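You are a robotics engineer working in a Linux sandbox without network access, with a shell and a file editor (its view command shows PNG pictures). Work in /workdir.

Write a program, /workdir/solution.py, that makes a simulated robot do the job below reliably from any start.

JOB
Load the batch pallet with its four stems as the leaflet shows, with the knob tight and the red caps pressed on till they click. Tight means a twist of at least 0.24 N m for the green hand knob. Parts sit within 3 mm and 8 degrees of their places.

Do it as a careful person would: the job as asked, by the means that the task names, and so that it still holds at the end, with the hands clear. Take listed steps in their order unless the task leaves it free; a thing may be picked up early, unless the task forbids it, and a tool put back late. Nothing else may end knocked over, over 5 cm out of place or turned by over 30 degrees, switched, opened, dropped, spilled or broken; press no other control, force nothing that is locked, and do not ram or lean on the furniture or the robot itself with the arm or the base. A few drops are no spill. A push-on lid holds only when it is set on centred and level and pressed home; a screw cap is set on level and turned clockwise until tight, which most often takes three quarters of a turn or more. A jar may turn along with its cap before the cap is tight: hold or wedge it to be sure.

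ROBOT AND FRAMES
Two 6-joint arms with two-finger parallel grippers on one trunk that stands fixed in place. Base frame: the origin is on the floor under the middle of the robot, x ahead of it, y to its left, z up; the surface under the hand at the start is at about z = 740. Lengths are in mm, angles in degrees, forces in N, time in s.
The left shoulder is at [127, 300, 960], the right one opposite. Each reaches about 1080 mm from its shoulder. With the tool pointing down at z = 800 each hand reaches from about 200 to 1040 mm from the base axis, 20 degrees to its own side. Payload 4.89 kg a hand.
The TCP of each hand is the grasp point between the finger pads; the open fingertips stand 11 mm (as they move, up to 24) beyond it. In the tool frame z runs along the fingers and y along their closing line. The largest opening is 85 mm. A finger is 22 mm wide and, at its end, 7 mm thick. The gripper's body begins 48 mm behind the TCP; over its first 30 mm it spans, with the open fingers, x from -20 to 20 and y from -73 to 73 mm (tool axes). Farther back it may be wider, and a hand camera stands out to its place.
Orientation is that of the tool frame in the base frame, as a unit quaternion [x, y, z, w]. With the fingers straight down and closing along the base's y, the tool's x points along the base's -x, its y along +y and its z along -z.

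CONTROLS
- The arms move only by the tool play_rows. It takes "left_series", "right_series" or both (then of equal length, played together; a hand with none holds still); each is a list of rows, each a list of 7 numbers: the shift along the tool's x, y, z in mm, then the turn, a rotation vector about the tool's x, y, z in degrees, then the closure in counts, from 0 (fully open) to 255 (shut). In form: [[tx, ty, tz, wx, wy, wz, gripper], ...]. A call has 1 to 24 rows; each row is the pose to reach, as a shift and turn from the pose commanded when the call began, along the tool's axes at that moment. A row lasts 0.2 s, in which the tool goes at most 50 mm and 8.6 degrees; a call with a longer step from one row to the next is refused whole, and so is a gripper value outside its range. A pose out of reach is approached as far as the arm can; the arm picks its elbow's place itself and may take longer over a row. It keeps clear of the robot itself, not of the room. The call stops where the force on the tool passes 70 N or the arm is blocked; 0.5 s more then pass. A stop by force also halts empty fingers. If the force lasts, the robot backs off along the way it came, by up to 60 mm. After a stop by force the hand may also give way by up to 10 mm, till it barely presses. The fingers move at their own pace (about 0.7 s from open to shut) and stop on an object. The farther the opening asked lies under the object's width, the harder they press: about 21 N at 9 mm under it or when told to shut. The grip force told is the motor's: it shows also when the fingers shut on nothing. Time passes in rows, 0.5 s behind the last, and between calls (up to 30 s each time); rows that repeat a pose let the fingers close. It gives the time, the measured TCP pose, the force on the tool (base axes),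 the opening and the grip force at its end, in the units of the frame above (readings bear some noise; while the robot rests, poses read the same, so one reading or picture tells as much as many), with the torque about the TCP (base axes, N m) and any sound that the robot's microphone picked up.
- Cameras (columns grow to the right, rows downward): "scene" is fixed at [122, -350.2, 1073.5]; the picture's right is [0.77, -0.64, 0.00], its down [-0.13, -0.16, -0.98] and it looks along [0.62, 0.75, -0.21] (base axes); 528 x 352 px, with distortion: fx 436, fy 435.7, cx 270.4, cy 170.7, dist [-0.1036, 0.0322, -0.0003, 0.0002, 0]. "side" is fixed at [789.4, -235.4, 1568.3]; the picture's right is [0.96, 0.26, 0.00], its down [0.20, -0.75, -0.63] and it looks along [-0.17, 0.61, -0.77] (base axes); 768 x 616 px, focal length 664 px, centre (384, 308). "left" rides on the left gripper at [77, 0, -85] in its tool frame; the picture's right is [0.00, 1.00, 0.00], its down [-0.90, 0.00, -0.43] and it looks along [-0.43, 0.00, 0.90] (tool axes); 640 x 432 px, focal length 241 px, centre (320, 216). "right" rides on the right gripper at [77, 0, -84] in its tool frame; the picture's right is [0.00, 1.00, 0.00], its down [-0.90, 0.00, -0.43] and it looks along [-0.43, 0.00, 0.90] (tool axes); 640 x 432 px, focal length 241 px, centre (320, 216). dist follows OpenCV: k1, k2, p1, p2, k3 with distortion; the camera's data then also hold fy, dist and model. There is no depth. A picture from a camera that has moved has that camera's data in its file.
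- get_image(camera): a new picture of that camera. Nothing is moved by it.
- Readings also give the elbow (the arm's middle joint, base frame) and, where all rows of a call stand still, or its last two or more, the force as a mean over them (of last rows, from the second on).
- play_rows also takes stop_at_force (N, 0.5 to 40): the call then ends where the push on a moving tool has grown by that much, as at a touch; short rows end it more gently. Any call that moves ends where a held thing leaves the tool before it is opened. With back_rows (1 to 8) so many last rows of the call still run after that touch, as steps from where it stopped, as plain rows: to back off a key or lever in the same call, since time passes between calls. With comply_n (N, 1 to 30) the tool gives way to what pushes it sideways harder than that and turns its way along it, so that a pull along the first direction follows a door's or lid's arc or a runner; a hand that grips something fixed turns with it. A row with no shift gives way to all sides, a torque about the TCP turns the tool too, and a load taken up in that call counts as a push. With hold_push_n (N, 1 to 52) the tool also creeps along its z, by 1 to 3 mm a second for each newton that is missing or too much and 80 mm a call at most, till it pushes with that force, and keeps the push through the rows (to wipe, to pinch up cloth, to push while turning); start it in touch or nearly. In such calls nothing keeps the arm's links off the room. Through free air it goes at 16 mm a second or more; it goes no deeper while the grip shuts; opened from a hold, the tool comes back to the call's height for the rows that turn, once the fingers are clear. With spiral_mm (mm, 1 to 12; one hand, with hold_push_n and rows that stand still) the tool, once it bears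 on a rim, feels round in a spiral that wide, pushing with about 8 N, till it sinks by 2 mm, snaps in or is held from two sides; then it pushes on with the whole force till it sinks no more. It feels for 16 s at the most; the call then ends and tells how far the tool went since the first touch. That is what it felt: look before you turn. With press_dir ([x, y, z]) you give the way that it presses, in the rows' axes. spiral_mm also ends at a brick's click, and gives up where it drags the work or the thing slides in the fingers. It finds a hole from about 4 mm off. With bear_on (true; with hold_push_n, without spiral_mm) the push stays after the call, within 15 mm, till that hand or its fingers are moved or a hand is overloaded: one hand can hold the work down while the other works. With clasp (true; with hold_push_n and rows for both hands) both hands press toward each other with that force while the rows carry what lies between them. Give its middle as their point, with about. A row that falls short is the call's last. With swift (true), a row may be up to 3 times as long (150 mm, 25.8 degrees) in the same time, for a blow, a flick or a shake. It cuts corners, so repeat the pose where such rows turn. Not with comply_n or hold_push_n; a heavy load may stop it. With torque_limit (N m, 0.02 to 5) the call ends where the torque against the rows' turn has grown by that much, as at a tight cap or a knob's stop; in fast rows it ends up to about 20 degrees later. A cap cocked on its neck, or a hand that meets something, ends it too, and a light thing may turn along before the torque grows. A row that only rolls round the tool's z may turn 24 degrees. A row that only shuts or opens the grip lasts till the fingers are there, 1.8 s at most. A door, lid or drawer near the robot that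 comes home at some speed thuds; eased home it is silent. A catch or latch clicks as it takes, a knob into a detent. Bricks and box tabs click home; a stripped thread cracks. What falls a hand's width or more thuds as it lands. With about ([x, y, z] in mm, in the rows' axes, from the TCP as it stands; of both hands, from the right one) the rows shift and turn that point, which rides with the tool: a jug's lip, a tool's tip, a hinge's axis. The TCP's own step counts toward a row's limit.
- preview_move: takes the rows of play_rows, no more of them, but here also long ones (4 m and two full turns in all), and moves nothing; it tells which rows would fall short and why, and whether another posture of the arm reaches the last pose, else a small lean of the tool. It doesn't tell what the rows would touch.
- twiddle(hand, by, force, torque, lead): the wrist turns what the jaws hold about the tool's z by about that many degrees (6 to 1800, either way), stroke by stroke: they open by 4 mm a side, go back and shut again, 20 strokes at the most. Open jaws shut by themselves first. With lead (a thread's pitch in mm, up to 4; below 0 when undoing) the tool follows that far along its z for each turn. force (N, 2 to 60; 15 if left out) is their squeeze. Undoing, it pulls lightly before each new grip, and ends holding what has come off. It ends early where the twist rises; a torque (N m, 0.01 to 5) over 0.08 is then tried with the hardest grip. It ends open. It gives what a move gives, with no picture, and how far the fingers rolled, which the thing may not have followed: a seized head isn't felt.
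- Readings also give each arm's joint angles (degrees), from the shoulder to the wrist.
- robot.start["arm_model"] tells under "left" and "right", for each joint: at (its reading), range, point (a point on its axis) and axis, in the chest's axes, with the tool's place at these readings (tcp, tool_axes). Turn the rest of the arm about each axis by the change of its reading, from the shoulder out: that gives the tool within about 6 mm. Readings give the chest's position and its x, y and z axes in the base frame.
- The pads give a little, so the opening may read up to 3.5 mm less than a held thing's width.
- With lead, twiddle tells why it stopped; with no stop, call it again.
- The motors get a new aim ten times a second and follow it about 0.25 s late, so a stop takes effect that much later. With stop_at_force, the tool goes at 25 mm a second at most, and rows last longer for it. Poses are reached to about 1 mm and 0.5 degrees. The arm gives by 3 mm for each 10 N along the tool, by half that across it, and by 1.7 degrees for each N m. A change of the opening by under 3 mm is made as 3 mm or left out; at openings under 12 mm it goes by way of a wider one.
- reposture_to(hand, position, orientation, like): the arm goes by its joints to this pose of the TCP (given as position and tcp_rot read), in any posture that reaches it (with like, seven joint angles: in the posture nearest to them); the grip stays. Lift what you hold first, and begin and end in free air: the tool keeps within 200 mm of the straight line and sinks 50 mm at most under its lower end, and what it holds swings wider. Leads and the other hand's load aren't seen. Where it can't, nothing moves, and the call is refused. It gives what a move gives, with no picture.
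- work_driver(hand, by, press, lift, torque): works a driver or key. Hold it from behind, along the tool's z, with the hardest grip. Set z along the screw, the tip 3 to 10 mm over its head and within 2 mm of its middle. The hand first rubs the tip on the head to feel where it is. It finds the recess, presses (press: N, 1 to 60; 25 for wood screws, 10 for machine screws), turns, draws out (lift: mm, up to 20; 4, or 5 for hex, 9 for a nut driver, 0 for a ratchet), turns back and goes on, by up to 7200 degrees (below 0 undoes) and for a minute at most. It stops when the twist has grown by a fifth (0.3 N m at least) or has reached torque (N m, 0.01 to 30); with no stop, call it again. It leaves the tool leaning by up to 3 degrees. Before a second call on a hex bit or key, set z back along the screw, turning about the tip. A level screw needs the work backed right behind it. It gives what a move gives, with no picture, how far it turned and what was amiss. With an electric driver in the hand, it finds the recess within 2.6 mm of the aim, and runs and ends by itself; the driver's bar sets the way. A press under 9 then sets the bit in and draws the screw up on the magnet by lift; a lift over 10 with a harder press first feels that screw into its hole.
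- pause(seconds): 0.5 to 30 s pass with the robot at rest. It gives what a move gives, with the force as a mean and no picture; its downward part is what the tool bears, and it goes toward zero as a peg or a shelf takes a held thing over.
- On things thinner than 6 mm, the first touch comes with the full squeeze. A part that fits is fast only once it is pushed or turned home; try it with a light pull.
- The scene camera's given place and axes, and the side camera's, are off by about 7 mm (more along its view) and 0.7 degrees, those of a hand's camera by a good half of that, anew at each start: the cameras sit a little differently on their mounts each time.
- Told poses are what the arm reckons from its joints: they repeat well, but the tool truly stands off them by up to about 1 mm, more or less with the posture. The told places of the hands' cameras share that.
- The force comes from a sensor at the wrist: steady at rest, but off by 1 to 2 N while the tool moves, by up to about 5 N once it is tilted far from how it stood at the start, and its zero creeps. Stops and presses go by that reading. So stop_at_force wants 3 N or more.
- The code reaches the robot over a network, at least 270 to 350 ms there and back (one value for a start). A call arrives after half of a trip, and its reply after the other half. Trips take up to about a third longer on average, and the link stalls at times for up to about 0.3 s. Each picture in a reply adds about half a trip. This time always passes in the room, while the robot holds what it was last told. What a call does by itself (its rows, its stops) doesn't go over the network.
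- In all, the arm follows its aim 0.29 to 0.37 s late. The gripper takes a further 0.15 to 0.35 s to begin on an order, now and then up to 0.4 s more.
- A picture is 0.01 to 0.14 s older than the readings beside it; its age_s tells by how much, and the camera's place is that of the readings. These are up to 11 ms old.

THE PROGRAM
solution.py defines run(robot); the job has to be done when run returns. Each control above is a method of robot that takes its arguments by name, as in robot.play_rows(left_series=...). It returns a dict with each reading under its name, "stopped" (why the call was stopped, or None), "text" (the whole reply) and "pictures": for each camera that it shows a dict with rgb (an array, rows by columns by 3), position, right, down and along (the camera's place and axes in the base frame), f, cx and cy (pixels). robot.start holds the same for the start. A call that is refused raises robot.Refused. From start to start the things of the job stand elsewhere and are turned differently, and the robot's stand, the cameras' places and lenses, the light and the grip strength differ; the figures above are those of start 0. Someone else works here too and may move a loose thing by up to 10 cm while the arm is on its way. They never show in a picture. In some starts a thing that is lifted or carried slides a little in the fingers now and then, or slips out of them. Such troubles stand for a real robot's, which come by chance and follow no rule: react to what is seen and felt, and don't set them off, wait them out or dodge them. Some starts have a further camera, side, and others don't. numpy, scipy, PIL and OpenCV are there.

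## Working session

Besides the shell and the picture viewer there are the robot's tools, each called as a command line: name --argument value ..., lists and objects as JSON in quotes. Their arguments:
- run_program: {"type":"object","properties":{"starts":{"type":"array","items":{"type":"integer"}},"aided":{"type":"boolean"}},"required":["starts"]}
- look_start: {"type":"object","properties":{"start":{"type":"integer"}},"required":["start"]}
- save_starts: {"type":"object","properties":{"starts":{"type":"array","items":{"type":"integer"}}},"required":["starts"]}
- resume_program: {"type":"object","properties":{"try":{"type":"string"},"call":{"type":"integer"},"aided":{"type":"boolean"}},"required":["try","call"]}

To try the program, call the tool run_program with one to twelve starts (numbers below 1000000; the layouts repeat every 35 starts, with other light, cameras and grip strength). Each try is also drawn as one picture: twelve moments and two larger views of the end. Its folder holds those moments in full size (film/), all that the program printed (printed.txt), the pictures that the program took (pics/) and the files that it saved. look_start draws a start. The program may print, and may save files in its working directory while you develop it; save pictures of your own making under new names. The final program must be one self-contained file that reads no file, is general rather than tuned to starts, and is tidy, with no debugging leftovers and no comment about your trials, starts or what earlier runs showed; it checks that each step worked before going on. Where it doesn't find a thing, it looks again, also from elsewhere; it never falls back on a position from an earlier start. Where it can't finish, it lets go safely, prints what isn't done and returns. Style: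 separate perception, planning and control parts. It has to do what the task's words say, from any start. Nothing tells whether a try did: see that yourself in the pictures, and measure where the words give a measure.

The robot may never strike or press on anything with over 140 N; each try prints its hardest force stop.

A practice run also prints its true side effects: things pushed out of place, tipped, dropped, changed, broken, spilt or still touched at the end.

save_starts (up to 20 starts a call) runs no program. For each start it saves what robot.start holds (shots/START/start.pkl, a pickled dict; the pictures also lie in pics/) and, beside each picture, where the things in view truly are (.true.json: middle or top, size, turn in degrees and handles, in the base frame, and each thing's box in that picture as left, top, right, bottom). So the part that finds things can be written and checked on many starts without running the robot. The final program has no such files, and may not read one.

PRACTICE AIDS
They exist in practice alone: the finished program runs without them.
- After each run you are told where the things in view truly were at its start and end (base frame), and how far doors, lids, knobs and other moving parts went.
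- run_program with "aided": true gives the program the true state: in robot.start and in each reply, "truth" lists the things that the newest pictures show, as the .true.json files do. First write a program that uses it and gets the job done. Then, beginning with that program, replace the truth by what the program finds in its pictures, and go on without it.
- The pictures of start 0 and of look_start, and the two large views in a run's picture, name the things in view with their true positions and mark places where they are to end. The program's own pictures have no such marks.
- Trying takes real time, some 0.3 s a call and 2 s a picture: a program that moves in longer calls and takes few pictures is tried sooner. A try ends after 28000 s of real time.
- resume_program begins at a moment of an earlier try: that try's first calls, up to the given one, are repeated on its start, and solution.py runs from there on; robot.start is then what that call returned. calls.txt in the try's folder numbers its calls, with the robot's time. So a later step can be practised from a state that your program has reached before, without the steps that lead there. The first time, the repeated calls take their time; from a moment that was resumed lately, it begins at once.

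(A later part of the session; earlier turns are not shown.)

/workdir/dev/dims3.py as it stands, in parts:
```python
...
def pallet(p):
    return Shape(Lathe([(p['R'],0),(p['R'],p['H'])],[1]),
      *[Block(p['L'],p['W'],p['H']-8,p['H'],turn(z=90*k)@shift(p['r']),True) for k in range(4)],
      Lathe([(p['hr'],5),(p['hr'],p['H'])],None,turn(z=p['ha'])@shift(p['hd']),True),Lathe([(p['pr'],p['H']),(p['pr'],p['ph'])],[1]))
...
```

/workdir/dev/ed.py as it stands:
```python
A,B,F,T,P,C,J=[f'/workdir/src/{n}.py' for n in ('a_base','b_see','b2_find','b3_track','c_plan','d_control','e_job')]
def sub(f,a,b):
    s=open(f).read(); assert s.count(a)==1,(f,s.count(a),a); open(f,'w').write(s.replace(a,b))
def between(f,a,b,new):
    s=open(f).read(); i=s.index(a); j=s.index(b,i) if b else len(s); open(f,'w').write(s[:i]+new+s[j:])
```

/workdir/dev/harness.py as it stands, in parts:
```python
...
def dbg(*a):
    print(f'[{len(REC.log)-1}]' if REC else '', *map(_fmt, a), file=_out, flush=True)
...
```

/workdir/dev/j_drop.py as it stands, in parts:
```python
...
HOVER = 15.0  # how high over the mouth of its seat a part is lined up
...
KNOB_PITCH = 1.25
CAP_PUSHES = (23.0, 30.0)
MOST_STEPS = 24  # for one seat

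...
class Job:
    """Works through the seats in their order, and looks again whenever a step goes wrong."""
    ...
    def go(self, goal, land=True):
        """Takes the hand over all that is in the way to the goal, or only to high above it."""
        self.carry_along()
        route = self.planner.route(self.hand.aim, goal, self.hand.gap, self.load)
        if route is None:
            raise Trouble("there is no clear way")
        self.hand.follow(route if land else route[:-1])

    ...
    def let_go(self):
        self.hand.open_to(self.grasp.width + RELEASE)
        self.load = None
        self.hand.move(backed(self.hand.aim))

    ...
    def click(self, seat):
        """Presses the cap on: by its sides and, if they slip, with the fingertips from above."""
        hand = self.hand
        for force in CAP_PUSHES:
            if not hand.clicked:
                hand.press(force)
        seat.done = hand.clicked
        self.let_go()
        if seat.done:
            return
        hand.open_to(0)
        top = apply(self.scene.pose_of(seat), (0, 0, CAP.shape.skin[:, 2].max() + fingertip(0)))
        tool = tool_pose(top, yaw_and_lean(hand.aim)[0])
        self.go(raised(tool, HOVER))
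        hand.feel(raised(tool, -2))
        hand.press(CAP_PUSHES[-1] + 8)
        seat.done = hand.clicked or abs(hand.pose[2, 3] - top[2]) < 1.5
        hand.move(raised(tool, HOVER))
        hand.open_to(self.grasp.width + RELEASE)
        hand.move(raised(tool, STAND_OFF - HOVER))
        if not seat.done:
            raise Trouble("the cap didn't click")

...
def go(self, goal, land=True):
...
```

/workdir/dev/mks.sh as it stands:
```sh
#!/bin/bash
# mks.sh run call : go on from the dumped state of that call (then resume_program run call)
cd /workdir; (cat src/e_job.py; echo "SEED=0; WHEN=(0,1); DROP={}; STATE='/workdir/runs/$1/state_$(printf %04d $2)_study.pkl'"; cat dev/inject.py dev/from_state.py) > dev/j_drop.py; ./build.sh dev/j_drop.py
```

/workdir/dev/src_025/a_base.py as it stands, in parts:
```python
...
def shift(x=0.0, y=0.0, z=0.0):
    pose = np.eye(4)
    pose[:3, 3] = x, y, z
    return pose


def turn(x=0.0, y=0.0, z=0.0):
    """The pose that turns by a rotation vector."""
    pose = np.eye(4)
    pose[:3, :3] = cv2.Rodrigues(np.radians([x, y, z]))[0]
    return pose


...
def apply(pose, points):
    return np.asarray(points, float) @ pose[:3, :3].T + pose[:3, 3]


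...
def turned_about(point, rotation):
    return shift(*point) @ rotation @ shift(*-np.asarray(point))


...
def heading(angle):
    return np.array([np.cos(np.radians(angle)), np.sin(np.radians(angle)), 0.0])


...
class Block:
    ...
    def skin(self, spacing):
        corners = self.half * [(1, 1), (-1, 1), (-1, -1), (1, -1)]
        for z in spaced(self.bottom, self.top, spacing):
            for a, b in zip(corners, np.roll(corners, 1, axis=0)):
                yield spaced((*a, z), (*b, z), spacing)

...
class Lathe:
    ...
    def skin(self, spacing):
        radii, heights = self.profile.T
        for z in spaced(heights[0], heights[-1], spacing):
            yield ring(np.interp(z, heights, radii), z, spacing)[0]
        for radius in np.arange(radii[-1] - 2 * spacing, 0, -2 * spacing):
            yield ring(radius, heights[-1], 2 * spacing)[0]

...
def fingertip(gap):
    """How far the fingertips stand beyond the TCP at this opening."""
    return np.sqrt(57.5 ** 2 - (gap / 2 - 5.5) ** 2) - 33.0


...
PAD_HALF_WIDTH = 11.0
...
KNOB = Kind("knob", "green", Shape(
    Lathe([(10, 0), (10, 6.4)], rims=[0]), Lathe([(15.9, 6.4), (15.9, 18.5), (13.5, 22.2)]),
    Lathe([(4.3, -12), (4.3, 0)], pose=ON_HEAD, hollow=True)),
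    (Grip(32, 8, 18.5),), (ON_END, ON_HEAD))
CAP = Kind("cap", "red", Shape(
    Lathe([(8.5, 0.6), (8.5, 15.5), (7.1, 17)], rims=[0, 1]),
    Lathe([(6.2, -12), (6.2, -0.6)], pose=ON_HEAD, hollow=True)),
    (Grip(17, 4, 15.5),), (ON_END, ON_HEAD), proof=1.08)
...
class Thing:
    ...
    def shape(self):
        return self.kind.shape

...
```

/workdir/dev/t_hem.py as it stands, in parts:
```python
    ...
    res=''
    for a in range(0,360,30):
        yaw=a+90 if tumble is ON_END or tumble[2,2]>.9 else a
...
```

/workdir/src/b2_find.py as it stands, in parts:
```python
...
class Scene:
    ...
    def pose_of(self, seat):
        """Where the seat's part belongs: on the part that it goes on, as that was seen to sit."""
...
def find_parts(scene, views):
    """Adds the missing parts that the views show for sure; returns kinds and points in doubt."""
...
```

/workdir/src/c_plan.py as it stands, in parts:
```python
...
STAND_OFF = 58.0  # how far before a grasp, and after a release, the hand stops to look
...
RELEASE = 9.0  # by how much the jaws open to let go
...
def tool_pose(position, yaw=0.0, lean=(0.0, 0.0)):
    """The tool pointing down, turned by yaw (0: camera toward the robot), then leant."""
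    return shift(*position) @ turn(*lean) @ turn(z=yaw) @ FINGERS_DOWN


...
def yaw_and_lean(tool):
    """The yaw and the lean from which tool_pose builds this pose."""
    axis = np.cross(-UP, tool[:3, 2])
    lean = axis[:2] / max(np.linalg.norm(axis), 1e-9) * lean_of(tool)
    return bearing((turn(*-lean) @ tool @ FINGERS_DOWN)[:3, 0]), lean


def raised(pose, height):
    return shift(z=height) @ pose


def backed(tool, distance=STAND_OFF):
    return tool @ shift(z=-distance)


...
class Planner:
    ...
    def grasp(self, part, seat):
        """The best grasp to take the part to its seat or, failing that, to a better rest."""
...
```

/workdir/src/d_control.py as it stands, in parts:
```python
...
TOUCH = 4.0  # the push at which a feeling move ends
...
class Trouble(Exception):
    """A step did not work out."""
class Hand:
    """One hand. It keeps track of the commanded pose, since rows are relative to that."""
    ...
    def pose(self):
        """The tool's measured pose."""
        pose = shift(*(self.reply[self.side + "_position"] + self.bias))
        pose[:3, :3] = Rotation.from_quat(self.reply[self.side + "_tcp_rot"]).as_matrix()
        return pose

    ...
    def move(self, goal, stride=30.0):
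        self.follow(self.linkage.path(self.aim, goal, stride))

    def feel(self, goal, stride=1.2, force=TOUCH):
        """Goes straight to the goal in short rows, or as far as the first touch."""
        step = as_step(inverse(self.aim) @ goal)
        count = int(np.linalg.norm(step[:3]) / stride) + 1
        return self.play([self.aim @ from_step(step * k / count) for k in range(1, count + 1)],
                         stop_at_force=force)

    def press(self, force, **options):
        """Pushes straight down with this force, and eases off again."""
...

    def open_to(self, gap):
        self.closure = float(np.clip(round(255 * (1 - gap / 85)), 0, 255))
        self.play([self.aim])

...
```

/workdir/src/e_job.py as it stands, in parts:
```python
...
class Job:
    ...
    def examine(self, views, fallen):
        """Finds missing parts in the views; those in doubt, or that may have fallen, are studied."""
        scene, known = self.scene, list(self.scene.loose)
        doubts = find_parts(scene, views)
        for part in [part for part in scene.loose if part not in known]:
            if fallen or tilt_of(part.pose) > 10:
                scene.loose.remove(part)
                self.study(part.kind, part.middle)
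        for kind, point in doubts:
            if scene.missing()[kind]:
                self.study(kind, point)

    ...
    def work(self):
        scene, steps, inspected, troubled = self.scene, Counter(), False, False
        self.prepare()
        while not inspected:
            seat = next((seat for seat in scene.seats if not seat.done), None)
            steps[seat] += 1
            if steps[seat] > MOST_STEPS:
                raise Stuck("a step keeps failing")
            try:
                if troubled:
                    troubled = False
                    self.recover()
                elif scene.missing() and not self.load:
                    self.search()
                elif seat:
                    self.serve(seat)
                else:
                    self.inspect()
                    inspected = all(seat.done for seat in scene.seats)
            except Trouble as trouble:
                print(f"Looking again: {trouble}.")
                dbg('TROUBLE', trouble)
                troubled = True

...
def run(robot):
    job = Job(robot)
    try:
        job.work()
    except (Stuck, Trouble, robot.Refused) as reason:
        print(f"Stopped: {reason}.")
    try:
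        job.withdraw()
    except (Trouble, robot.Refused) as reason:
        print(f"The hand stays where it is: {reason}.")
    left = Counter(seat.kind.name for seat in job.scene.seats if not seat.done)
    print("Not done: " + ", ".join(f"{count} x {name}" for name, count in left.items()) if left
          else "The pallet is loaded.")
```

resume_program --try "025_start20" --call 687 --aided true

```text
start 20: the program ran to its end; ended at 2083 s after 143 calls; force stops 0; side effects: none; picture: runs/027_start20/film.png
truly, at the start (base frame, mm): round batch pallet middle [642.0, 411.0, 780.0], turned -88.0 degrees; blue stem nest middle [690.0, 769.0, 751.0], turned 90.0 degrees; blasted stem middle [785.0, 90.0, 780.0], turned -121.0 degrees; blue stem nest middle [519.0, 603.0, 751.0], turned 11.0 degrees; blasted stem middle [512.0, 252.0, 780.0], turned 101.0 degrees; blue stem nest middle [408.0, 372.0, 751.0], turned 177.0 degrees; blasted stem middle [534.0, 128.0, 780.0], turned 143.0 degrees; blue stem nest middle [550.0, 732.0, 751.0], turned 77.0 degrees; blasted stem middle [726.0, 107.0, 780.0], turned -151.0 degrees; black clamp disc middle [635.0, 614.0, 750.0], turned 144.0 degrees; thick brass washer middle [735.0, 651.0, 744.0], turned 107.0 degrees; yellow batch peg middle [364.0, 109.0, 758.0], turned 113.0 degrees; red masking cap middle [538.0, 296.0, 748.0], turned 35.0 degrees; red masking cap middle [398.0, 213.0, 748.0], turned -178.0 degrees; red masking cap middle [465.0, 291.0, 748.0], turned 154.0 degrees; red masking cap middle [416.0, 274.0, 748.0], turned -34.0 degrees
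truly, at the end (base frame, mm): round batch pallet middle [642.0, 411.0, 780.0], turned -88.0 degrees; blue stem nest middle [640.0, 466.0, 765.0], turned 92.0 degrees; blasted stem middle [587.0, 409.0, 806.0], turned -178.0 degrees; blue stem nest middle [587.0, 409.0, 765.0], turned -178.0 degrees; blasted stem middle [645.0, 355.0, 806.0], turned -89.0 degrees; blue stem nest middle [645.0, 355.0, 765.0], turned -88.0 degrees; blasted stem middle [698.0, 412.0, 806.0], turned -178.0 degrees; blue stem nest middle [698.0, 412.0, 765.0], turned 2.0 degrees; blasted stem middle [640.0, 465.0, 806.0], turned -89.0 degrees; black clamp disc middle [643.0, 410.0, 788.0], turned 166.0 degrees; thick brass washer middle [642.0, 411.0, 802.0], turned -126.0 degrees; yellow batch peg middle [596.0, 360.0, 766.0], turned 145.0 degrees; red masking cap middle [645.0, 356.0, 842.0], turned 31.0 degrees; red masking cap middle [640.0, 465.0, 842.0], turned 86.0 degrees; red masking cap middle [587.0, 409.0, 842.0], turned 161.0 degrees; red masking cap middle [698.0, 412.0, 842.0], turned 8.0 degrees
The pallet is loaded.
```

```bash
cd /workdir; d=$(ls -d runs/027*); grep -E "shove|STUDY|TROUBLE|Error|DROP" $d/log.txt | tail -12 | cut -c1-160
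```

```text
[0] shove cap [566.7 358.3 748.7] [[571.8 330.1 769.9] [130.0 [10.6 -10.6]] [519.8 392.1 769.9]]
[5] shoved [520.5 391.3 769.8] None [0.8, -0.9, 1.7]
[23] STUDY cap [551.8 392.8 748.7] got [551.8 392.9 748.7] 180.0 0.01 truth [ cap 551.0 393.0 748.0 180 100.0] 2.0
[23] shove cap [551.8 392.9 748.7] [[539.3 421.8 769.9] [-0.00 [-10.6 -10.6]] [539.3 340.8 769.9]]
[29] shoved [538.6 340.7 770.0] None [0.2, -0.6, 2.4]
[46] STUDY cap [563.5 356.0 748.7] got [563.4 356.0 748.7] 180.0 0.02 truth [ cap 562.0 356.0 748.0 180 130.0] 2.0
[72] STUDY cap [480.1 440.2 747.3] got [477.2 442.7 749.0] 90.0 -119.8 truth [ cap 476.0 443.0 748.0 90 150.0] 2.0
[97] STUDY cap [480.5 440.2 748.1] got [480.9 440.1 748.7] 0.00 0.00 truth [ cap 480.0 440.0 748.0 0 144.0] 2.1
```

```bash
cd /workdir; cat > dev/e1.py <<'E'
exec(open('/workdir/dev/ed.py').read())
between(P,'''        for (_, length, way), lean, yaw, aside in product(''','''            track = [''','''        for aside, (_, length, way), lean, yaw in product((0, 3, -3, 7, -7), sorted(ways),
                                                          (0, 15, -15, 30, -30), range(0, 360, 90)):
            ahead = heading(way)
            behind = ((skin - part.middle) @ ahead).min() - PAD_HALF_WIDTH - 5
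            x, y, _ = part.middle + behind * ahead + aside * heading(way + 90)
            tips = tool_pose((x, y, level + 0.15 * abs(lean)), way + yaw, lean * ahead[:2])
            tool = backed(tips, fingertip(0))
''')
E
python3 dev/e1.py; sed -i 's/range(0,360,30)/range(0,360,45)/' dev/t_hem.py; time python3 dev/t_hem.py; dev/mks.sh 025_start20 687
```

```text
025_start20/state_0543 [565. 359. 749.] 1.1095383167266846 None (array([564., 331., 769.]), (np.float64(119.99999999999999), array([ 15.        , -25.98076211])), array([524., 401., 769.]))
025_start20/state_0687 [567. 358. 749.] 1.0218706130981445 None (array([566., 330., 769.]), (np.float64(119.99999999999999), array([ 15.        , -25.98076211])), array([525., 400., 769.]))
025_start28/state_0506 [474. 372. 766.] 2.204331874847412 None None
cap 90 -sssssss
cap 0 -sssssss
peg 90 -sssssss
washer 0 -gsgsgsg
stem 89 --sssss-
stem 0 gggggggg
nest 0 gggggggg
knob 90 --sssss-
real	1m10.622s
user	1m8.871s
sys	0m0.713s
```

resume_program --try "025_start20" --call 687 --aided true

```text
start 20: the program ran to its end; ended at 2012 s after 118 calls; force stops 0; side effects: none; picture: runs/028_start20/film.png
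truly, at the start (base frame, mm): round batch pallet middle [642.0, 411.0, 780.0], turned -88.0 degrees; blue stem nest middle [690.0, 769.0, 751.0], turned 90.0 degrees; blasted stem middle [785.0, 90.0, 780.0], turned -121.0 degrees; blue stem nest middle [519.0, 603.0, 751.0], turned 11.0 degrees; blasted stem middle [512.0, 252.0, 780.0], turned 101.0 degrees; blue stem nest middle [408.0, 372.0, 751.0], turned 177.0 degrees; blasted stem middle [534.0, 128.0, 780.0], turned 143.0 degrees; blue stem nest middle [550.0, 732.0, 751.0], turned 77.0 degrees; blasted stem middle [726.0, 107.0, 780.0], turned -151.0 degrees; black clamp disc middle [635.0, 614.0, 750.0], turned 144.0 degrees; thick brass washer middle [735.0, 651.0, 744.0], turned 107.0 degrees; yellow batch peg middle [364.0, 109.0, 758.0], turned 113.0 degrees; red masking cap middle [538.0, 296.0, 748.0], turned 35.0 degrees; red masking cap middle [398.0, 213.0, 748.0], turned -178.0 degrees; red masking cap middle [465.0, 291.0, 748.0], turned 154.0 degrees; red masking cap middle [416.0, 274.0, 748.0], turned -34.0 degrees
truly, at the end (base frame, mm): round batch pallet middle [642.0, 411.0, 780.0], turned -88.0 degrees; blue stem nest middle [640.0, 466.0, 765.0], turned 92.0 degrees; blasted stem middle [587.0, 409.0, 806.0], turned -177.0 degrees; blue stem nest middle [587.0, 409.0, 765.0], turned -178.0 degrees; blasted stem middle [645.0, 355.0, 806.0], turned -89.0 degrees; blue stem nest middle [645.0, 355.0, 765.0], turned -88.0 degrees; blasted stem middle [698.0, 412.0, 806.0], turned -178.0 degrees; blue stem nest middle [698.0, 412.0, 765.0], turned 2.0 degrees; blasted stem middle [640.0, 465.0, 806.0], turned -89.0 degrees; black clamp disc middle [643.0, 410.0, 788.0], turned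 166.0 degrees; thick brass washer middle [642.0, 411.0, 802.0], turned -126.0 degrees; yellow batch peg middle [596.0, 360.0, 766.0], turned 146.0 degrees; red masking cap middle [645.0, 356.0, 842.0], turned 32.0 degrees; red masking cap middle [640.0, 465.0, 842.0], turned 86.0 degrees; red masking cap middle [587.0, 409.0, 842.0], turned 133.0 degrees; red masking cap middle [698.0, 412.0, 842.0], turned 8.0 degrees
The pallet is loaded.
```

```bash
cd /workdir; d=$(ls -d runs/028*); grep -E "shove|STUDY|TROUBLE|Error|DROP" $d/log.txt | tail -12 | cut -c1-160
```

```text
[0] shove cap [566.7 358.3 748.7] [[565.9 329.5 769.0] [120.0 [15.0 -26.0]] [525.4 399.7 769.0]]
[5] shoved [525.7 400.0 769.3] None [0.5, -1.3, 1.5]
[23] STUDY cap [528.3 424.5 748.7] got [528.2 424.4 748.7] 180.0 0.04 truth [ cap 527.0 424.0 748.0 180 134.0] 1.98
[49] STUDY cap [479.8 439.6 747.3] got [480.3 440.4 749.0] 90.0 -120.1 truth [ cap 479.0 440.0 748.0 90 150.0] 1.97
[74] STUDY cap [479.6 440.0 748.3] got [479.7 439.7 748.7] 0.00 180.0 truth [ cap 479.0 440.0 748.0 0 115.0] 1.97
```

```bash
cd /workdir; grep -h " press " runs/02[0-5]*/log.txt | awk '{print $3,$4,$5}' | sort | uniq -c | sort -rn | head; cat > dev/e1.py <<'E'
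exec(open('/workdir/dev/ed.py').read())
sub(J,'''CAP_PUSHES = (23.0, 30.0)
''','''CAP_PUSHES, TIP_PUSH = (23.0, 30.0), 38.0  # on a cap that is held, and with the fingertips on its top
''')
sub(J,'hand.press(CAP_PUSHES[-1] + 8)','hand.press(TIP_PUSH)')
E
python3 dev/e1.py
cat > dev/j_more.py <<'E'
CAP_PUSHES = (5.0, 6.0)
_prepare = Job.prepare
def prepare(self):
    _prepare(self)
    hand, sc = self.hand, self.scene
    self.go(raised(hand.aim, 60)); hand.open_to(0)
    way = heading(-20)
    first = backed(tool_pose((*(sc.pallet.middle - 105 * way + 25 * heading(70))[:2], sc.table + 6), -20), fingertip(0))
    self.go(first)
    hand.feel(shift(*60 * way) @ first, stride=4, force=30)
    dbg('PUSHED', hand.pose[:3, 3] - first[:3, 3], hand.reply['stopped'])
    hand.move(shift(*-15 * way) @ hand.aim); hand.move(raised(hand.aim, 130))
Job.prepare = prepare
E
(cat src/e_job.py; echo "SEED=0; WHEN=(0,1); DROP={}; STATE='/workdir/runs/025_start20/state_0410_study.pkl'"; cat dev/inject.py dev/from_state.py dev/j_more.py) > dev/j_drop.py; ./build.sh dev/j_drop.py
```

```text
     97 23.0 None snap
     29 8 stopped in
     11 8 None None
      2 10 None None
```

resume_program --try "025_start20" --call 410 --aided true

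```text
start 20: the program ran to its end; ended at 1495 s after 196 calls; force stops 0; side effects: none; picture: runs/029_start20/film.png
truly, at the start (base frame, mm): round batch pallet middle [642.0, 411.0, 780.0], turned -88.0 degrees; blue stem nest middle [690.0, 769.0, 751.0], turned 90.0 degrees; blasted stem middle [785.0, 90.0, 780.0], turned -121.0 degrees; blue stem nest middle [519.0, 603.0, 751.0], turned 11.0 degrees; blasted stem middle [512.0, 252.0, 780.0], turned 101.0 degrees; blue stem nest middle [408.0, 372.0, 751.0], turned 177.0 degrees; blasted stem middle [534.0, 128.0, 780.0], turned 143.0 degrees; blue stem nest middle [550.0, 732.0, 751.0], turned 77.0 degrees; blasted stem middle [726.0, 107.0, 780.0], turned -151.0 degrees; black clamp disc middle [635.0, 614.0, 750.0], turned 144.0 degrees; thick brass washer middle [735.0, 651.0, 744.0], turned 107.0 degrees; yellow batch peg middle [364.0, 109.0, 758.0], turned 113.0 degrees; red masking cap middle [538.0, 296.0, 748.0], turned 35.0 degrees; red masking cap middle [398.0, 213.0, 748.0], turned -178.0 degrees; red masking cap middle [465.0, 291.0, 748.0], turned 154.0 degrees; red masking cap middle [416.0, 274.0, 748.0], turned -34.0 degrees
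truly, at the end (base frame, mm): round batch pallet middle [644.0, 410.0, 780.0], turned -88.0 degrees; blue stem nest middle [642.0, 465.0, 765.0], turned 92.0 degrees; blasted stem middle [590.0, 408.0, 806.0], turned -178.0 degrees; blue stem nest middle [589.0, 408.0, 765.0], turned -178.0 degrees; blasted stem middle [646.0, 355.0, 806.0], turned -88.0 degrees; blue stem nest middle [646.0, 355.0, 765.0], turned -88.0 degrees; blasted stem middle [699.0, 411.0, 806.0], turned -178.0 degrees; blue stem nest middle [699.0, 411.0, 765.0], turned 2.0 degrees; blasted stem middle [642.0, 464.0, 806.0], turned -89.0 degrees; black clamp disc middle [644.0, 410.0, 788.0], turned 166.0 degrees; thick brass washer middle [644.0, 409.0, 802.0], turned -127.0 degrees; yellow batch peg middle [597.0, 360.0, 766.0], turned 145.0 degrees; red masking cap middle [646.0, 355.0, 844.0], turned -9.0 degrees; red masking cap middle [590.0, 408.0, 842.0], turned -169.0 degrees; red masking cap middle [699.0, 411.0, 842.0], turned 176.0 degrees; red masking cap middle [642.0, 464.0, 842.0], turned -11.0 degrees
The pallet is loaded.
```

```bash
cd /workdir; d=$(ls -d runs/029*); grep -E "PUSHED|shove|STUDY|TROUBLE|Error|DROP| press |pallet|hole" $d/log.txt | tail -32 | cut -c1-160
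```

```text
[5] PUSHED [11.5 -3.8 -0.24] stopped in row 7 (left hand): the force on the tool changed by as much as was asked; the commanded pose now lies on the row's line,
[69] press 5.0 None None [647.0 354.2 863.6] [0.0, -0.2, 4.2]
[71] press 6.0 None None [647.2 354.2 863.6] [0.0, -0.7, 5.6]
[78] press 38.0 None None [646.2 353.1 875.9] [-5.3, -1.8, 36.8]
[97] press 5.0 None None [700.0 410.5 863.5] [0.3, 1.8, 4.0]
[99] press 6.0 None None [700.1 410.6 863.4] [-0.2, -0.4, 5.6]
[106] press 38.0 None snap [700.5 410.8 874.6] [-4.8, 0.2, 37.3]
[125] press 5.0 None None [642.9 464.5 862.9] [0.0, -0.5, 3.7]
[127] press 6.0 None None [643.1 464.5 862.9] [-0.2, -0.5, 5.8]
[134] press 38.0 None snap [642.9 465.1 874.4] [-4.5, -0.3, 36.9]
[153] press 8 stopped in row 8 (left hand): it sank and bears again, or is held from two sides; the commanded pose is now the measured one None [592.9 407.3 863
[155] press 5.0 None None [592.9 407.3 863.6] [-2.8, 0.8, 4.6]
[157] press 6.0 None None [593.0 407.2 863.5] [-3.2, 0.7, 4.7]
[164] press 38.0 None snap [590.8 408.0 874.9] [-8.8, -1.2, 39.6]
```

```bash
cd /workdir; cat > dev/e1.py <<'E'
exec(open('/workdir/dev/ed.py').read())
between(J,'    def click(self, seat):','    # ---- The steps','''    def click(self, seat):
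        """Presses the cap on: by its sides and, if they slip, with the fingertips from above.

        Where no click is heard, a light pull tells whether it is fast all the same.
        """
        hand = self.hand
        for force in CAP_PUSHES:
            if not hand.clicked:
                hand.press(force)
        fast = hand.clicked or not hand.feel(raised(hand.aim, 4), stride=0.5)
        dbg('fast', fast, hand.pose[:3, 3], hand.reply['left_ft_force'], hand.reply.get('heard'))
        self.let_go()
        if not fast:
            hand.open_to(0)
            top = apply(self.scene.pose_of(seat), (0, 0, CAP.shape.skin[:, 2].max() + fingertip(0)))
            tool = tool_pose(top, yaw_and_lean(hand.aim)[0])
            self.go(raised(tool, HOVER))
            hand.feel(raised(tool, -2))
            hand.press(TIP_PUSH)
            hand.move(backed(tool, STAND_OFF - HOVER))
            hand.open_to(self.grasp.width + RELEASE)
            if not hand.clicked:
                raise Trouble("the cap didn't click")

''')
E
python3 dev/e1.py
cat > dev/j_more.py <<'E'
_click, _pick = Job.click, Job.pick
N = Counter()
def click(self, seat):
    global CAP_PUSHES
    N[seat] += 1
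    k = self.scene.seats.index(seat) - 11
    CAP_PUSHES = (5.0, 6.0) if k in (0, 2) and N[seat] < 2 else (23.0, 30.0)
    Hand.deaf = k in (1, 2)
    _click(self, seat)
_note = Hand.note
def note(self, reply, aim=None):
    _note(self, reply, aim)
    if self.deaf: self.clicked = False
Hand.deaf, Hand.note = False, note
def pick(self, seat):
    _pick(self, seat)
    if seat.kind is KNOB and not N['moved']:
        N['moved'] = 1
        move = shift(-70, 50) @ turned_about(self.scene.pallet.middle, turn(z=25))
        for t in self.scene.assembly: t.pose = move @ t.pose
        dbg('PUSHED')
Job.click, Job.pick = click, pick
E
(cat src/e_job.py; echo "SEED=0; WHEN=(0,1); DROP={}; STATE='/workdir/runs/025_start20/state_0410_study.pkl'"; cat dev/inject.py dev/from_state.py dev/j_more.py) > dev/j_drop.py; ./build.sh dev/j_drop.py
```

```text
(no output)
```

resume_program --try "025_start20" --call 410 --aided true

```text
start 20: the program ran to its end; ended at 1866 s after 355 calls; force stops 0; side effects: none; picture: runs/030_start20/film.png
truly, at the start (base frame, mm): round batch pallet middle [642.0, 411.0, 780.0], turned -88.0 degrees; blue stem nest middle [690.0, 769.0, 751.0], turned 90.0 degrees; blasted stem middle [785.0, 90.0, 780.0], turned -121.0 degrees; blue stem nest middle [519.0, 603.0, 751.0], turned 11.0 degrees; blasted stem middle [512.0, 252.0, 780.0], turned 101.0 degrees; blue stem nest middle [408.0, 372.0, 751.0], turned 177.0 degrees; blasted stem middle [534.0, 128.0, 780.0], turned 143.0 degrees; blue stem nest middle [550.0, 732.0, 751.0], turned 77.0 degrees; blasted stem middle [726.0, 107.0, 780.0], turned -151.0 degrees; black clamp disc middle [635.0, 614.0, 750.0], turned 144.0 degrees; thick brass washer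 middle [735.0, 651.0, 744.0], turned 107.0 degrees; yellow batch peg middle [364.0, 109.0, 758.0], turned 113.0 degrees; red masking cap middle [538.0, 296.0, 748.0], turned 35.0 degrees; red masking cap middle [398.0, 213.0, 748.0], turned -178.0 degrees; red masking cap middle [465.0, 291.0, 748.0], turned 154.0 degrees; red masking cap middle [416.0, 274.0, 748.0], turned -34.0 degrees
truly, at the end (base frame, mm): round batch pallet middle [642.0, 411.0, 780.0], turned -88.0 degrees; blue stem nest middle [640.0, 466.0, 765.0], turned 92.0 degrees; blasted stem middle [587.0, 409.0, 806.0], turned -177.0 degrees; blue stem nest middle [587.0, 409.0, 765.0], turned -178.0 degrees; blasted stem middle [645.0, 356.0, 806.0], turned -88.0 degrees; blue stem nest middle [645.0, 356.0, 765.0], turned -88.0 degrees; blasted stem middle [698.0, 413.0, 806.0], turned -178.0 degrees; blue stem nest middle [698.0, 413.0, 765.0], turned 2.0 degrees; blasted stem middle [640.0, 465.0, 806.0], turned -88.0 degrees; black clamp disc middle [643.0, 411.0, 788.0], turned 166.0 degrees; thick brass washer middle [643.0, 410.0, 802.0], turned -127.0 degrees; yellow batch peg middle [364.0, 109.0, 758.0], turned 113.0 degrees; red masking cap middle [645.0, 356.0, 842.0], turned -126.0 degrees; red masking cap middle [398.0, 213.0, 748.0], turned -178.0 degrees; red masking cap middle [698.0, 413.0, 842.0], turned 175.0 degrees; red masking cap middle [416.0, 274.0, 748.0], turned -34.0 degrees
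Looking again: the pallet is no longer where it was.
Looking again: the cap didn't click.
Looking again: the cap didn't click.
Looking again: the cap didn't click.
Looking again: the cap didn't click.
Looking again: the cap didn't click.
Looking again: the cap didn't click.
Looking again: the cap didn't click.
Looking again: the cap didn't click.
Stopped: a step keeps failing.
Not done: 3 x cap, 1 x peg
```

```bash
cd /workdir; d=$(ls -d runs/030*); grep -E "PUSHED|shove|STUDY|TROUBLE|Error|DROP| press |pallet|hole|fast" $d/log.txt | tail -42 | cut -c1-140
```

```text
[112] fast False [645.8 355.1 867.0] [-0.4, -0.5, 1.0] None
[118] press 38.0 None snap [646.7 354.5 874.5] [-5.8, -1.6, 38.7]
[137] press 23.0 None snap [700.2 412.9 863.3] [-4.5, 1.3, 22.7]
[139] press 30.0 None None [700.4 412.7 863.3] [-6.0, 1.1, 29.4]
[141] fast False [700.3 412.9 863.3] [-0.6, -0.6, 3.9] None
[147] press 38.0 None None [699.3 411.8 874.3] [-4.4, -0.1, 37.5]
[151] TROUBLE the cap didn't click
[165] press 23.0 None None [698.9 412.4 863.0] [-4.8, -1.2, 23.0]
[167] press 30.0 None None [699.2 412.3 862.9] [-6.9, -1.3, 29.8]
[169] fast False [699.0 412.3 862.9] [0.0, -1.0, 1.9] None
[175] press 38.0 None None [699.7 412.4 874.7] [-5.5, -2.0, 37.7]
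[179] TROUBLE the cap didn't click
[193] press 23.0 None None [699.3 412.2 862.6] [-5.3, -1.2, 23.1]
[195] press 30.0 None None [699.3 412.2 862.5] [-3.9, -2.0, 29.6]
[197] fast False [699.2 412.2 862.6] [-0.8, -0.9, 4.2] None
[203] press 38.0 None None [699.9 412.6 874.6] [-4.2, -0.5, 37.4]
[207] TROUBLE the cap didn't click
[221] press 23.0 None None [699.1 412.4 862.6] [-4.6, -1.5, 21.3]
[223] press 30.0 None None [699.2 412.4 862.6] [-6.5, -1.5, 29.9]
[225] fast False [699.0 412.5 862.7] [0.0, -0.9, 1.7] None
[231] press 38.0 None None [700.1 412.1 874.9] [-5.1, -2.4, 37.8]
[235] TROUBLE the cap didn't click
[249] press 23.0 None None [699.3 412.5 862.2] [-4.6, -1.4, 23.2]
[251] press 30.0 None None [699.4 412.5 862.1] [-6.6, -1.7, 31.9]
[253] fast False [699.2 412.6 862.2] [0.2, -1.0, 2.0] None
[259] press 38.0 None None [699.7 412.2 874.4] [-4.9, -2.5, 37.9]
[263] TROUBLE the cap didn't click
[277] press 23.0 None None [699.2 412.5 862.4] [-4.5, -0.9, 21.6]
[279] press 30.0 None None [699.2 412.6 862.3] [-3.6, -1.7, 29.5]
[281] fast False [699.1 412.5 862.4] [0.0, -1.1, 2.6] None
[287] press 38.0 None None [699.7 412.9 874.5] [-5.1, -2.7, 38.0]
[291] TROUBLE the cap didn't click
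[305] press 23.0 None None [699.1 412.7 863.1] [-4.8, -1.8, 24.3]
[307] press 30.0 None None [699.1 412.8 863.0] [-3.4, -2.5, 30.1]
[309] fast False [699.0 412.9 863.1] [0.6, -1.3, 2.5] None
[315] press 38.0 None None [699.4 412.4 874.8] [-6.5, 0.1, 37.2]
[319] TROUBLE the cap didn't click
[333] press 23.0 None None [699.1 412.9 862.8] [-4.5, -1.4, 24.1]
[335] press 30.0 None None [699.2 412.9 862.7] [-5.9, -1.1, 28.5]
[337] fast False [699.0 413.0 862.8] [0.7, -0.6, 2.5] None
[343] press 38.0 None None [700.2 412.9 874.7] [-4.1, -2.4, 36.4]
[347] TROUBLE the cap didn't click
```

```bash
cd /workdir; grep -E "^\[(13[7-9]|14[01])\]" runs/030_start20/log.txt | cut -c1-140; cat > dev/e1.py <<'E'
exec(open('/workdir/dev/ed.py').read())
sub(J,'''        fast = hand.clicked or not hand.feel(raised(hand.aim, 4), stride=0.5)
''','''        fast = hand.clicked or not hand.lifts()
''')
sub(C,'''    def open_to(self, gap):''','''    def lifts(self):
        """Pulls lightly upward, and tells whether what the jaws hold came along."""
        level = self.pose[2, 3]
        self.feel(raised(self.aim, 9), stride=0.7, force=2 * TOUCH)
        return self.pose[2, 3] > level + 2.5

    def open_to(self, gap):''')
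E
python3 dev/e1.py; sed -i "s/Job.click, Job.pick = click, pick/Job.click = click; MOST_STEPS = 7/" dev/j_more.py
(cat src/e_job.py; echo "SEED=0; WHEN=(0,1); DROP={}; STATE='/workdir/runs/025_start20/state_0410_study.pkl'"; cat dev/inject.py dev/from_state.py dev/j_more.py) > dev/j_drop.py; ./build.sh dev/j_drop.py
```

```text
[137] press 23.0 None snap [700.2 412.9 863.3] [-4.5, 1.3, 22.7]
[138] eased [700.2 412.9 863.3] [-1.0, 1.3, 8.1]
[139] press 30.0 None None [700.4 412.7 863.3] [-6.0, 1.1, 29.4]
[140] eased [700.3 412.9 863.3] [-1.7, 0.7, 12.5]
[141] fast False [700.3 412.9 863.3] [-0.6, -0.6, 3.9] None
```

resume_program --try "025_start20" --call 410 --aided true

```text
start 20: the program ran to its end; ended at 1510 s after 196 calls; force stops 0; side effects: none; picture: runs/031_start20/film.png
truly, at the start (base frame, mm): round batch pallet middle [642.0, 411.0, 780.0], turned -88.0 degrees; blue stem nest middle [690.0, 769.0, 751.0], turned 90.0 degrees; blasted stem middle [785.0, 90.0, 780.0], turned -121.0 degrees; blue stem nest middle [519.0, 603.0, 751.0], turned 11.0 degrees; blasted stem middle [512.0, 252.0, 780.0], turned 101.0 degrees; blue stem nest middle [408.0, 372.0, 751.0], turned 177.0 degrees; blasted stem middle [534.0, 128.0, 780.0], turned 143.0 degrees; blue stem nest middle [550.0, 732.0, 751.0], turned 77.0 degrees; blasted stem middle [726.0, 107.0, 780.0], turned -151.0 degrees; black clamp disc middle [635.0, 614.0, 750.0], turned 144.0 degrees; thick brass washer middle [735.0, 651.0, 744.0], turned 107.0 degrees; yellow batch peg middle [364.0, 109.0, 758.0], turned 113.0 degrees; red masking cap middle [538.0, 296.0, 748.0], turned 35.0 degrees; red masking cap middle [398.0, 213.0, 748.0], turned -178.0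 degrees; red masking cap middle [465.0, 291.0, 748.0], turned 154.0 degrees; red masking cap middle [416.0, 274.0, 748.0], turned -34.0 degrees
truly, at the end (base frame, mm): round batch pallet middle [642.0, 411.0, 780.0], turned -88.0 degrees; blue stem nest middle [641.0, 466.0, 765.0], turned 92.0 degrees; blasted stem middle [587.0, 409.0, 806.0], turned -178.0 degrees; blue stem nest middle [587.0, 409.0, 765.0], turned -178.0 degrees; blasted stem middle [645.0, 356.0, 806.0], turned -89.0 degrees; blue stem nest middle [645.0, 355.0, 765.0], turned -88.0 degrees; blasted stem middle [698.0, 412.0, 806.0], turned -178.0 degrees; blue stem nest middle [698.0, 412.0, 765.0], turned 2.0 degrees; blasted stem middle [641.0, 465.0, 806.0], turned -88.0 degrees; black clamp disc middle [643.0, 410.0, 788.0], turned 166.0 degrees; thick brass washer middle [642.0, 411.0, 802.0], turned -127.0 degrees; yellow batch peg middle [596.0, 360.0, 766.0], turned 146.0 degrees; red masking cap middle [645.0, 356.0, 842.0], turned -19.0 degrees; red masking cap middle [587.0, 409.0, 842.0], turned -151.0 degrees; red masking cap middle [698.0, 412.0, 842.0], turned -164.0 degrees; red masking cap middle [641.0, 465.0, 842.0], turned -2.0 degrees
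Looking again: the cap didn't click.
The pallet is loaded.
```

```bash
cd /workdir; d=$(ls -d runs/031*); grep -E "PUSHED|shove|STUDY|TROUBLE|Error|DROP| press |eased|pallet|hole|fast" $d/log.txt | tail -42 | cut -c1-140
```

```text
[64] press 5.0 None None [645.8 355.3 863.5] [2.1, -1.4, 3.7]
[65] eased [645.9 355.3 863.6] [0.7, -1.0, 1.7]
[66] press 6.0 None None [646.1 355.2 863.4] [0.1, -1.1, 5.6]
[67] eased [646.1 355.3 863.5] [-0.1, -0.8, 4.2]
[68] fast False [646.1 355.2 871.5] [0.3, -0.8, 1.0] None
[74] press 38.0 None snap [646.1 355.2 874.5] [-4.7, -1.4, 37.0]
[75] eased [645.9 355.3 874.8] [-0.1, -1.3, 12.9]
[92] press 8 stopped in row 8 (left hand): it sank and bears again, or is held from two sides; the commanded pose is now the measured one No
[93] eased [699.2 412.4 863.6] [0.3, -0.4, 1.9]
[94] press 23.0 None snap [699.0 412.7 862.2] [-4.9, -1.1, 22.9]
[95] eased [699.0 412.7 862.2] [-1.7, -0.8, 7.8]
[96] press 30.0 None None [699.2 412.7 862.2] [-6.5, -1.1, 29.6]
[97] eased [699.1 412.7 862.2] [-2.6, -0.8, 10.0]
[98] fast True [698.9 412.7 862.2] [-0.3, -0.6, -0.3] None
[114] press 5.0 None None [641.2 465.8 863.5] [-0.5, -0.8, 6.0]
[115] eased [641.2 465.8 863.7] [-0.2, -0.9, 2.1]
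[116] press 6.0 None None [641.5 465.9 863.6] [-0.3, -0.7, 5.8]
[117] eased [641.6 465.9 863.6] [-0.3, -0.7, 3.9]
[118] fast False [641.4 465.7 871.9] [0.0, -0.6, 1.1] None
[124] press 38.0 None snap [641.4 466.2 874.7] [-6.4, 0.1, 37.2]
[125] eased [641.1 466.3 875.0] [-0.2, -1.9, 12.7]
[128] TROUBLE the cap didn't click
[142] press 23.0 None None [641.5 465.1 862.2] [-4.4, -1.1, 22.2]
[143] eased [641.4 464.8 862.3] [-0.9, 1.5, 8.2]
[144] press 30.0 None None [641.6 465.0 862.2] [-5.9, 1.0, 30.9]
[145] eased [641.4 465.1 862.2] [0.1, -1.1, 10.0]
[146] fast True [641.5 465.0 862.2] [-0.4, -0.5, 1.7] None
[162] press 8 stopped in row 8 (left hand): it sank and bears again, or is held from two sides; the commanded pose is now the measured one N
[163] eased [588.3 409.7 863.8] [1.1, -2.0, 1.7]
[164] press 23.0 None snap [588.2 409.8 862.4] [-3.2, -5.2, 23.0]
[165] eased [588.4 409.7 862.4] [-0.5, -2.0, 6.5]
[165] fast True [588.4 409.7 862.4] [-0.5, -2.0, 6.5] None
[183] press 10 None None [597.0 360.3 793.9] [-0.7, 2.1, 9.5]
[184] eased [597.0 360.3 793.9] [0.4, 2.1, 4.8]
```

```bash
cd /workdir; cat > dev/e1.py <<'E'
exec(open('/workdir/dev/ed.py').read())
sub(J,'''        self.prepare()
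        while not inspected:''','''        while not inspected:''')
sub(J,'''                if troubled:
                    troubled = False''','''                if not self.first_views:
                    self.prepare()
                elif troubled:
                    troubled = False''')
sub(J,'except Trouble as trouble:','except (Trouble, self.robot.Refused) as trouble:')
sub(J,'''    except (Stuck, Trouble, robot.Refused) as reason:
        print(f"Stopped''','''    except Stuck as reason:
        print(f"Stopped''')
sub(J,'''        doubts = find_parts(scene, views)
''','''        doubts = find_parts(scene, views) if views else []
''')
E
python3 dev/e1.py; cat > final.sh <<'E'
#!/bin/bash
# the final program: the sources without their log lines
cd /workdir
cat src/a_base.py src/b_see.py src/b2_find.py src/b3_track.py src/c_plan.py src/d_control.py src/e_job.py | grep -v '^ *dbg(' > ${1:-solution.py}
python3 -m py_compile ${1:-solution.py}
E
chmod +x final.sh; ./final.sh dev/final.py; wc dev/final.py; awk 'length>100 {print FILENAME": "FNR": "length": "$0}' src/*.py | grep -v "dbg(" | cut -c5-200; python3 -m pyflakes dev/final.py 2>&1 | head; python3 -m pylint --version 2>&1 | head -1
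```

```text
 2017 11307 96080 dev/final.py
a_base.py: 292: 101:     Lathe([(3.05, 12.8), (4, 25), (5.85, 35), (7.3, 45), (7.55, 53), (6.4, 60), (4.5, 68)], rims=[]),
a_base.py: 314: 105:     Lathe([(3.7, 0.8), (3.7, 15)], rims=[0]), Lathe([(8.9, 15), (8.9, 34.6), (8.2, 35.7)], rims=[0, 2])),
a_base.py: 338: 101:     """The pose of a part that is turned so and rests at the height of the point, centred over it."""
a_base.py: 340: 102:     return shift(*np.subtract(point, (x, y, apply(rotation, kind.shape.skin)[:, 2].min()))) @ rotation
a_base.py: 358: 102:     clamp = [Seat(DISC, shift(z=38.3), POST_TOP - 38.3), Seat(WASHER, shift(z=58.3), POST_TOP - 58.3),
b2_find.py: 32: 101:         solid = cv2.morphologyEx(np.uint8(self.covered & ~self.bare), cv2.MORPH_OPEN, round_brush(4))
b2_find.py: 75: 103:         return Counter(seat.kind for seat in self.seats) - Counter(thing.kind for thing in self.things)
b2_find.py: 107: 105:         agreement[index] = np.min([np.mean(a * b, axis=1) for a, b in combinations(patterns, 2)], axis=0)
b2_find.py: 165: 101:     match = fit([pallet], close + nearest_views(overview, pallet.middle, 6), (), (5, 5, 0, 0, 0, 10),
b2_find.py: 175: 102:     """Of the four quarter turns that suit the pockets, takes the one with a dark spot at the hole."""
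b2_find.py: 228: 102:         tumbled, spot = [t for t in tumbled if t is ON_HEAD], np.r_[results[0][0].middle[:2], spot[2]]
b2_find.py: 243: 104:             for yaw in spaced(0, 360, step / max(np.sin(np.radians(tilt)), 0.01))[1:] for roll in rolls]
b2_find.py: 259: 103:         leaning = seek(kind, any_poses(kind, point), shifts_within(reach, reach / 7, np.eye(3)), views,
b_see.py: 62: 102:         return np.array([[self.focal, 0, self.centre[0]], [0, self.focal, self.centre[1]], [0, 0, 1]])
b_see.py: 82: 102:         for shape, pose in [(self.hand, self.tool)] + [(thing.shape, thing.pose) for thing in others]:
b_see.py: 104: 101:         """The pixels of this colour, judged against the table's wood; "ground" includes its tape."""
b_see.py: 128: 112:         shades = [np.median(cv2.remap(self.tint, np.float32([self.project(apply(pose, ring(radius, 0, 2)[0]))]),
b_see.py: 129: 104:                                       None, cv2.INTER_LINEAR, borderMode=cv2.BORDER_REPLICATE)[0, :, 2])
b_see.py: 136: 101:         mapped = cv2.warpPerspective(np.float32(image), self.matrix @ inverse(self.pose)[:3] @ plane,
b_see.py: 137: 101:                                      MAP_SHAPE[::-1], flags=cv2.INTER_NEAREST | cv2.WARP_INVERSE_MAP)
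b_see.py: 181: 101:         offset = offsets[1:-1][best[1]] + 0.125 * np.clip((before[best] - after[best]) / bend, -2, 2)
b_see.py: 187: 106:         dx, dy = (cv2.Sobel(self.opponent, cv2.CV_32F, *order, scale=1 / 8) for order in ((1, 0), (0, 1)))
b_see.py: 198: 102:         """For each shift of the things, how many of their edge points meet edges, and of how many."""
b_see.py: 273: 102:     """Tries each pose at each shift, fits the likeliest few, and returns the best Thing and Match."""
c_plan.py: 96: 101:         return turned_about(self.base, turn(z=min(most - posture.swing, 0) if posture else 0)) @ tool
c_plan.py: 162: 103:     corners = np.array(list(product((-1, 1), (-1, 1), [0]))) * (PAD_HALF_WIDTH, grip.width / 2 + 12, 0)
c_plan.py: 164: 102:     for up, floor in ((part.pose[2, :3], -np.inf), (rest[2, :3], grip.floor if upright else -np.inf)):
c_plan.py: 223: 103:         """A pose from which the camera sees the target, as near to the distance and turn as may be."""
c_plan.py: 226: 111:         for extra, lean, back in sorted(options, key=lambda o: 0.4 * abs(o[0]) + np.hypot(*o[1]) + 0.2 * o[2]):
c_plan.py: 244: 107:         ways = [[]] + [[self.linkage.swung_in(end, most) for end in (start, goal)] for most in (20, 12, 0)]
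c_plan.py: 247: 105:             level = [start] + [pose for leg in zip(stops, stops[1:]) for pose in self.linkage.path(*leg)]
c_plan.py: 270: 101:         return self.best_put(part, grasp, [[self.scene.pose_of(seat) @ turn(z=yaw) for yaw in yaws]])
c_plan.py: 276: 105:             tool = self.scene.pose_of(seat) @ tipped(corner, 0, seat.way_in) @ spin @ inverse(grasp.held)
c_plan.py: 294: 103:         """Where the grasp can put the part down; a lying one so that it can be stood up from there."""
c_plan.py: 299: 102:             tool = tool_pose(place[:3, 3] + 30 * (UP + heading(way)), way, 45 * heading(way + 90)[:2])
c_plan.py: 321: 103:                 rank = 3 if lying else 2 if index or (slant and part.kind is KNOB) else int(slant != 0)
c_plan.py: 338: 104:             if not grasp or not self.has_room(relief, part.pose @ inverse(grasp.held), opening, margin):
c_plan.py: 342: 105:                 puts[key] = self.onto_seat(part, grasp, seat) if direct else self.onto_table(part, grasp)
c_plan.py: 365: 109:             if self.has_room(whole, tool, 0, 2) and all(self.has_room(others, pose, 0, 2) for pose in track):
e_job.py: 15: 102: CAP_PUSHES, TIP_PUSH = (23.0, 30.0), 38.0  # on a cap that is held, and with the fingertips on its top
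e_job.py: 58: 103:             if pose is not None and self.planner.route(self.hand.aim, pose, self.hand.gap) is not None:
e_job.py: 90: 103:         """Views of the whole station, row by row from the front, so that the back is known in time."""
e_job.py: 104: 101:         """Views the point closely from all round, and adds a part that is there, however it lies."""
e_job.py: 113: 101:         """Finds missing parts in the views; those in doubt, or that may have fallen, are studied."""
e_job.py: 142: 101:                     and part is not self.load and offset_from_seat(scene, seat, part.pose)[0] < 2.5):
e_job.py: 216: 101:             self.scene.floor.mark(apply(hand.pose, fingers[fingers[:, 2] > fingertip(hand.gap) - 5]),
e_job.py: 322: 101:         """Dips a corner of the stem's foot in, slides it to the walls, and rights it as it sinks."""
python3.13: No module named pyflakes
python3.13: No module named pylint
```

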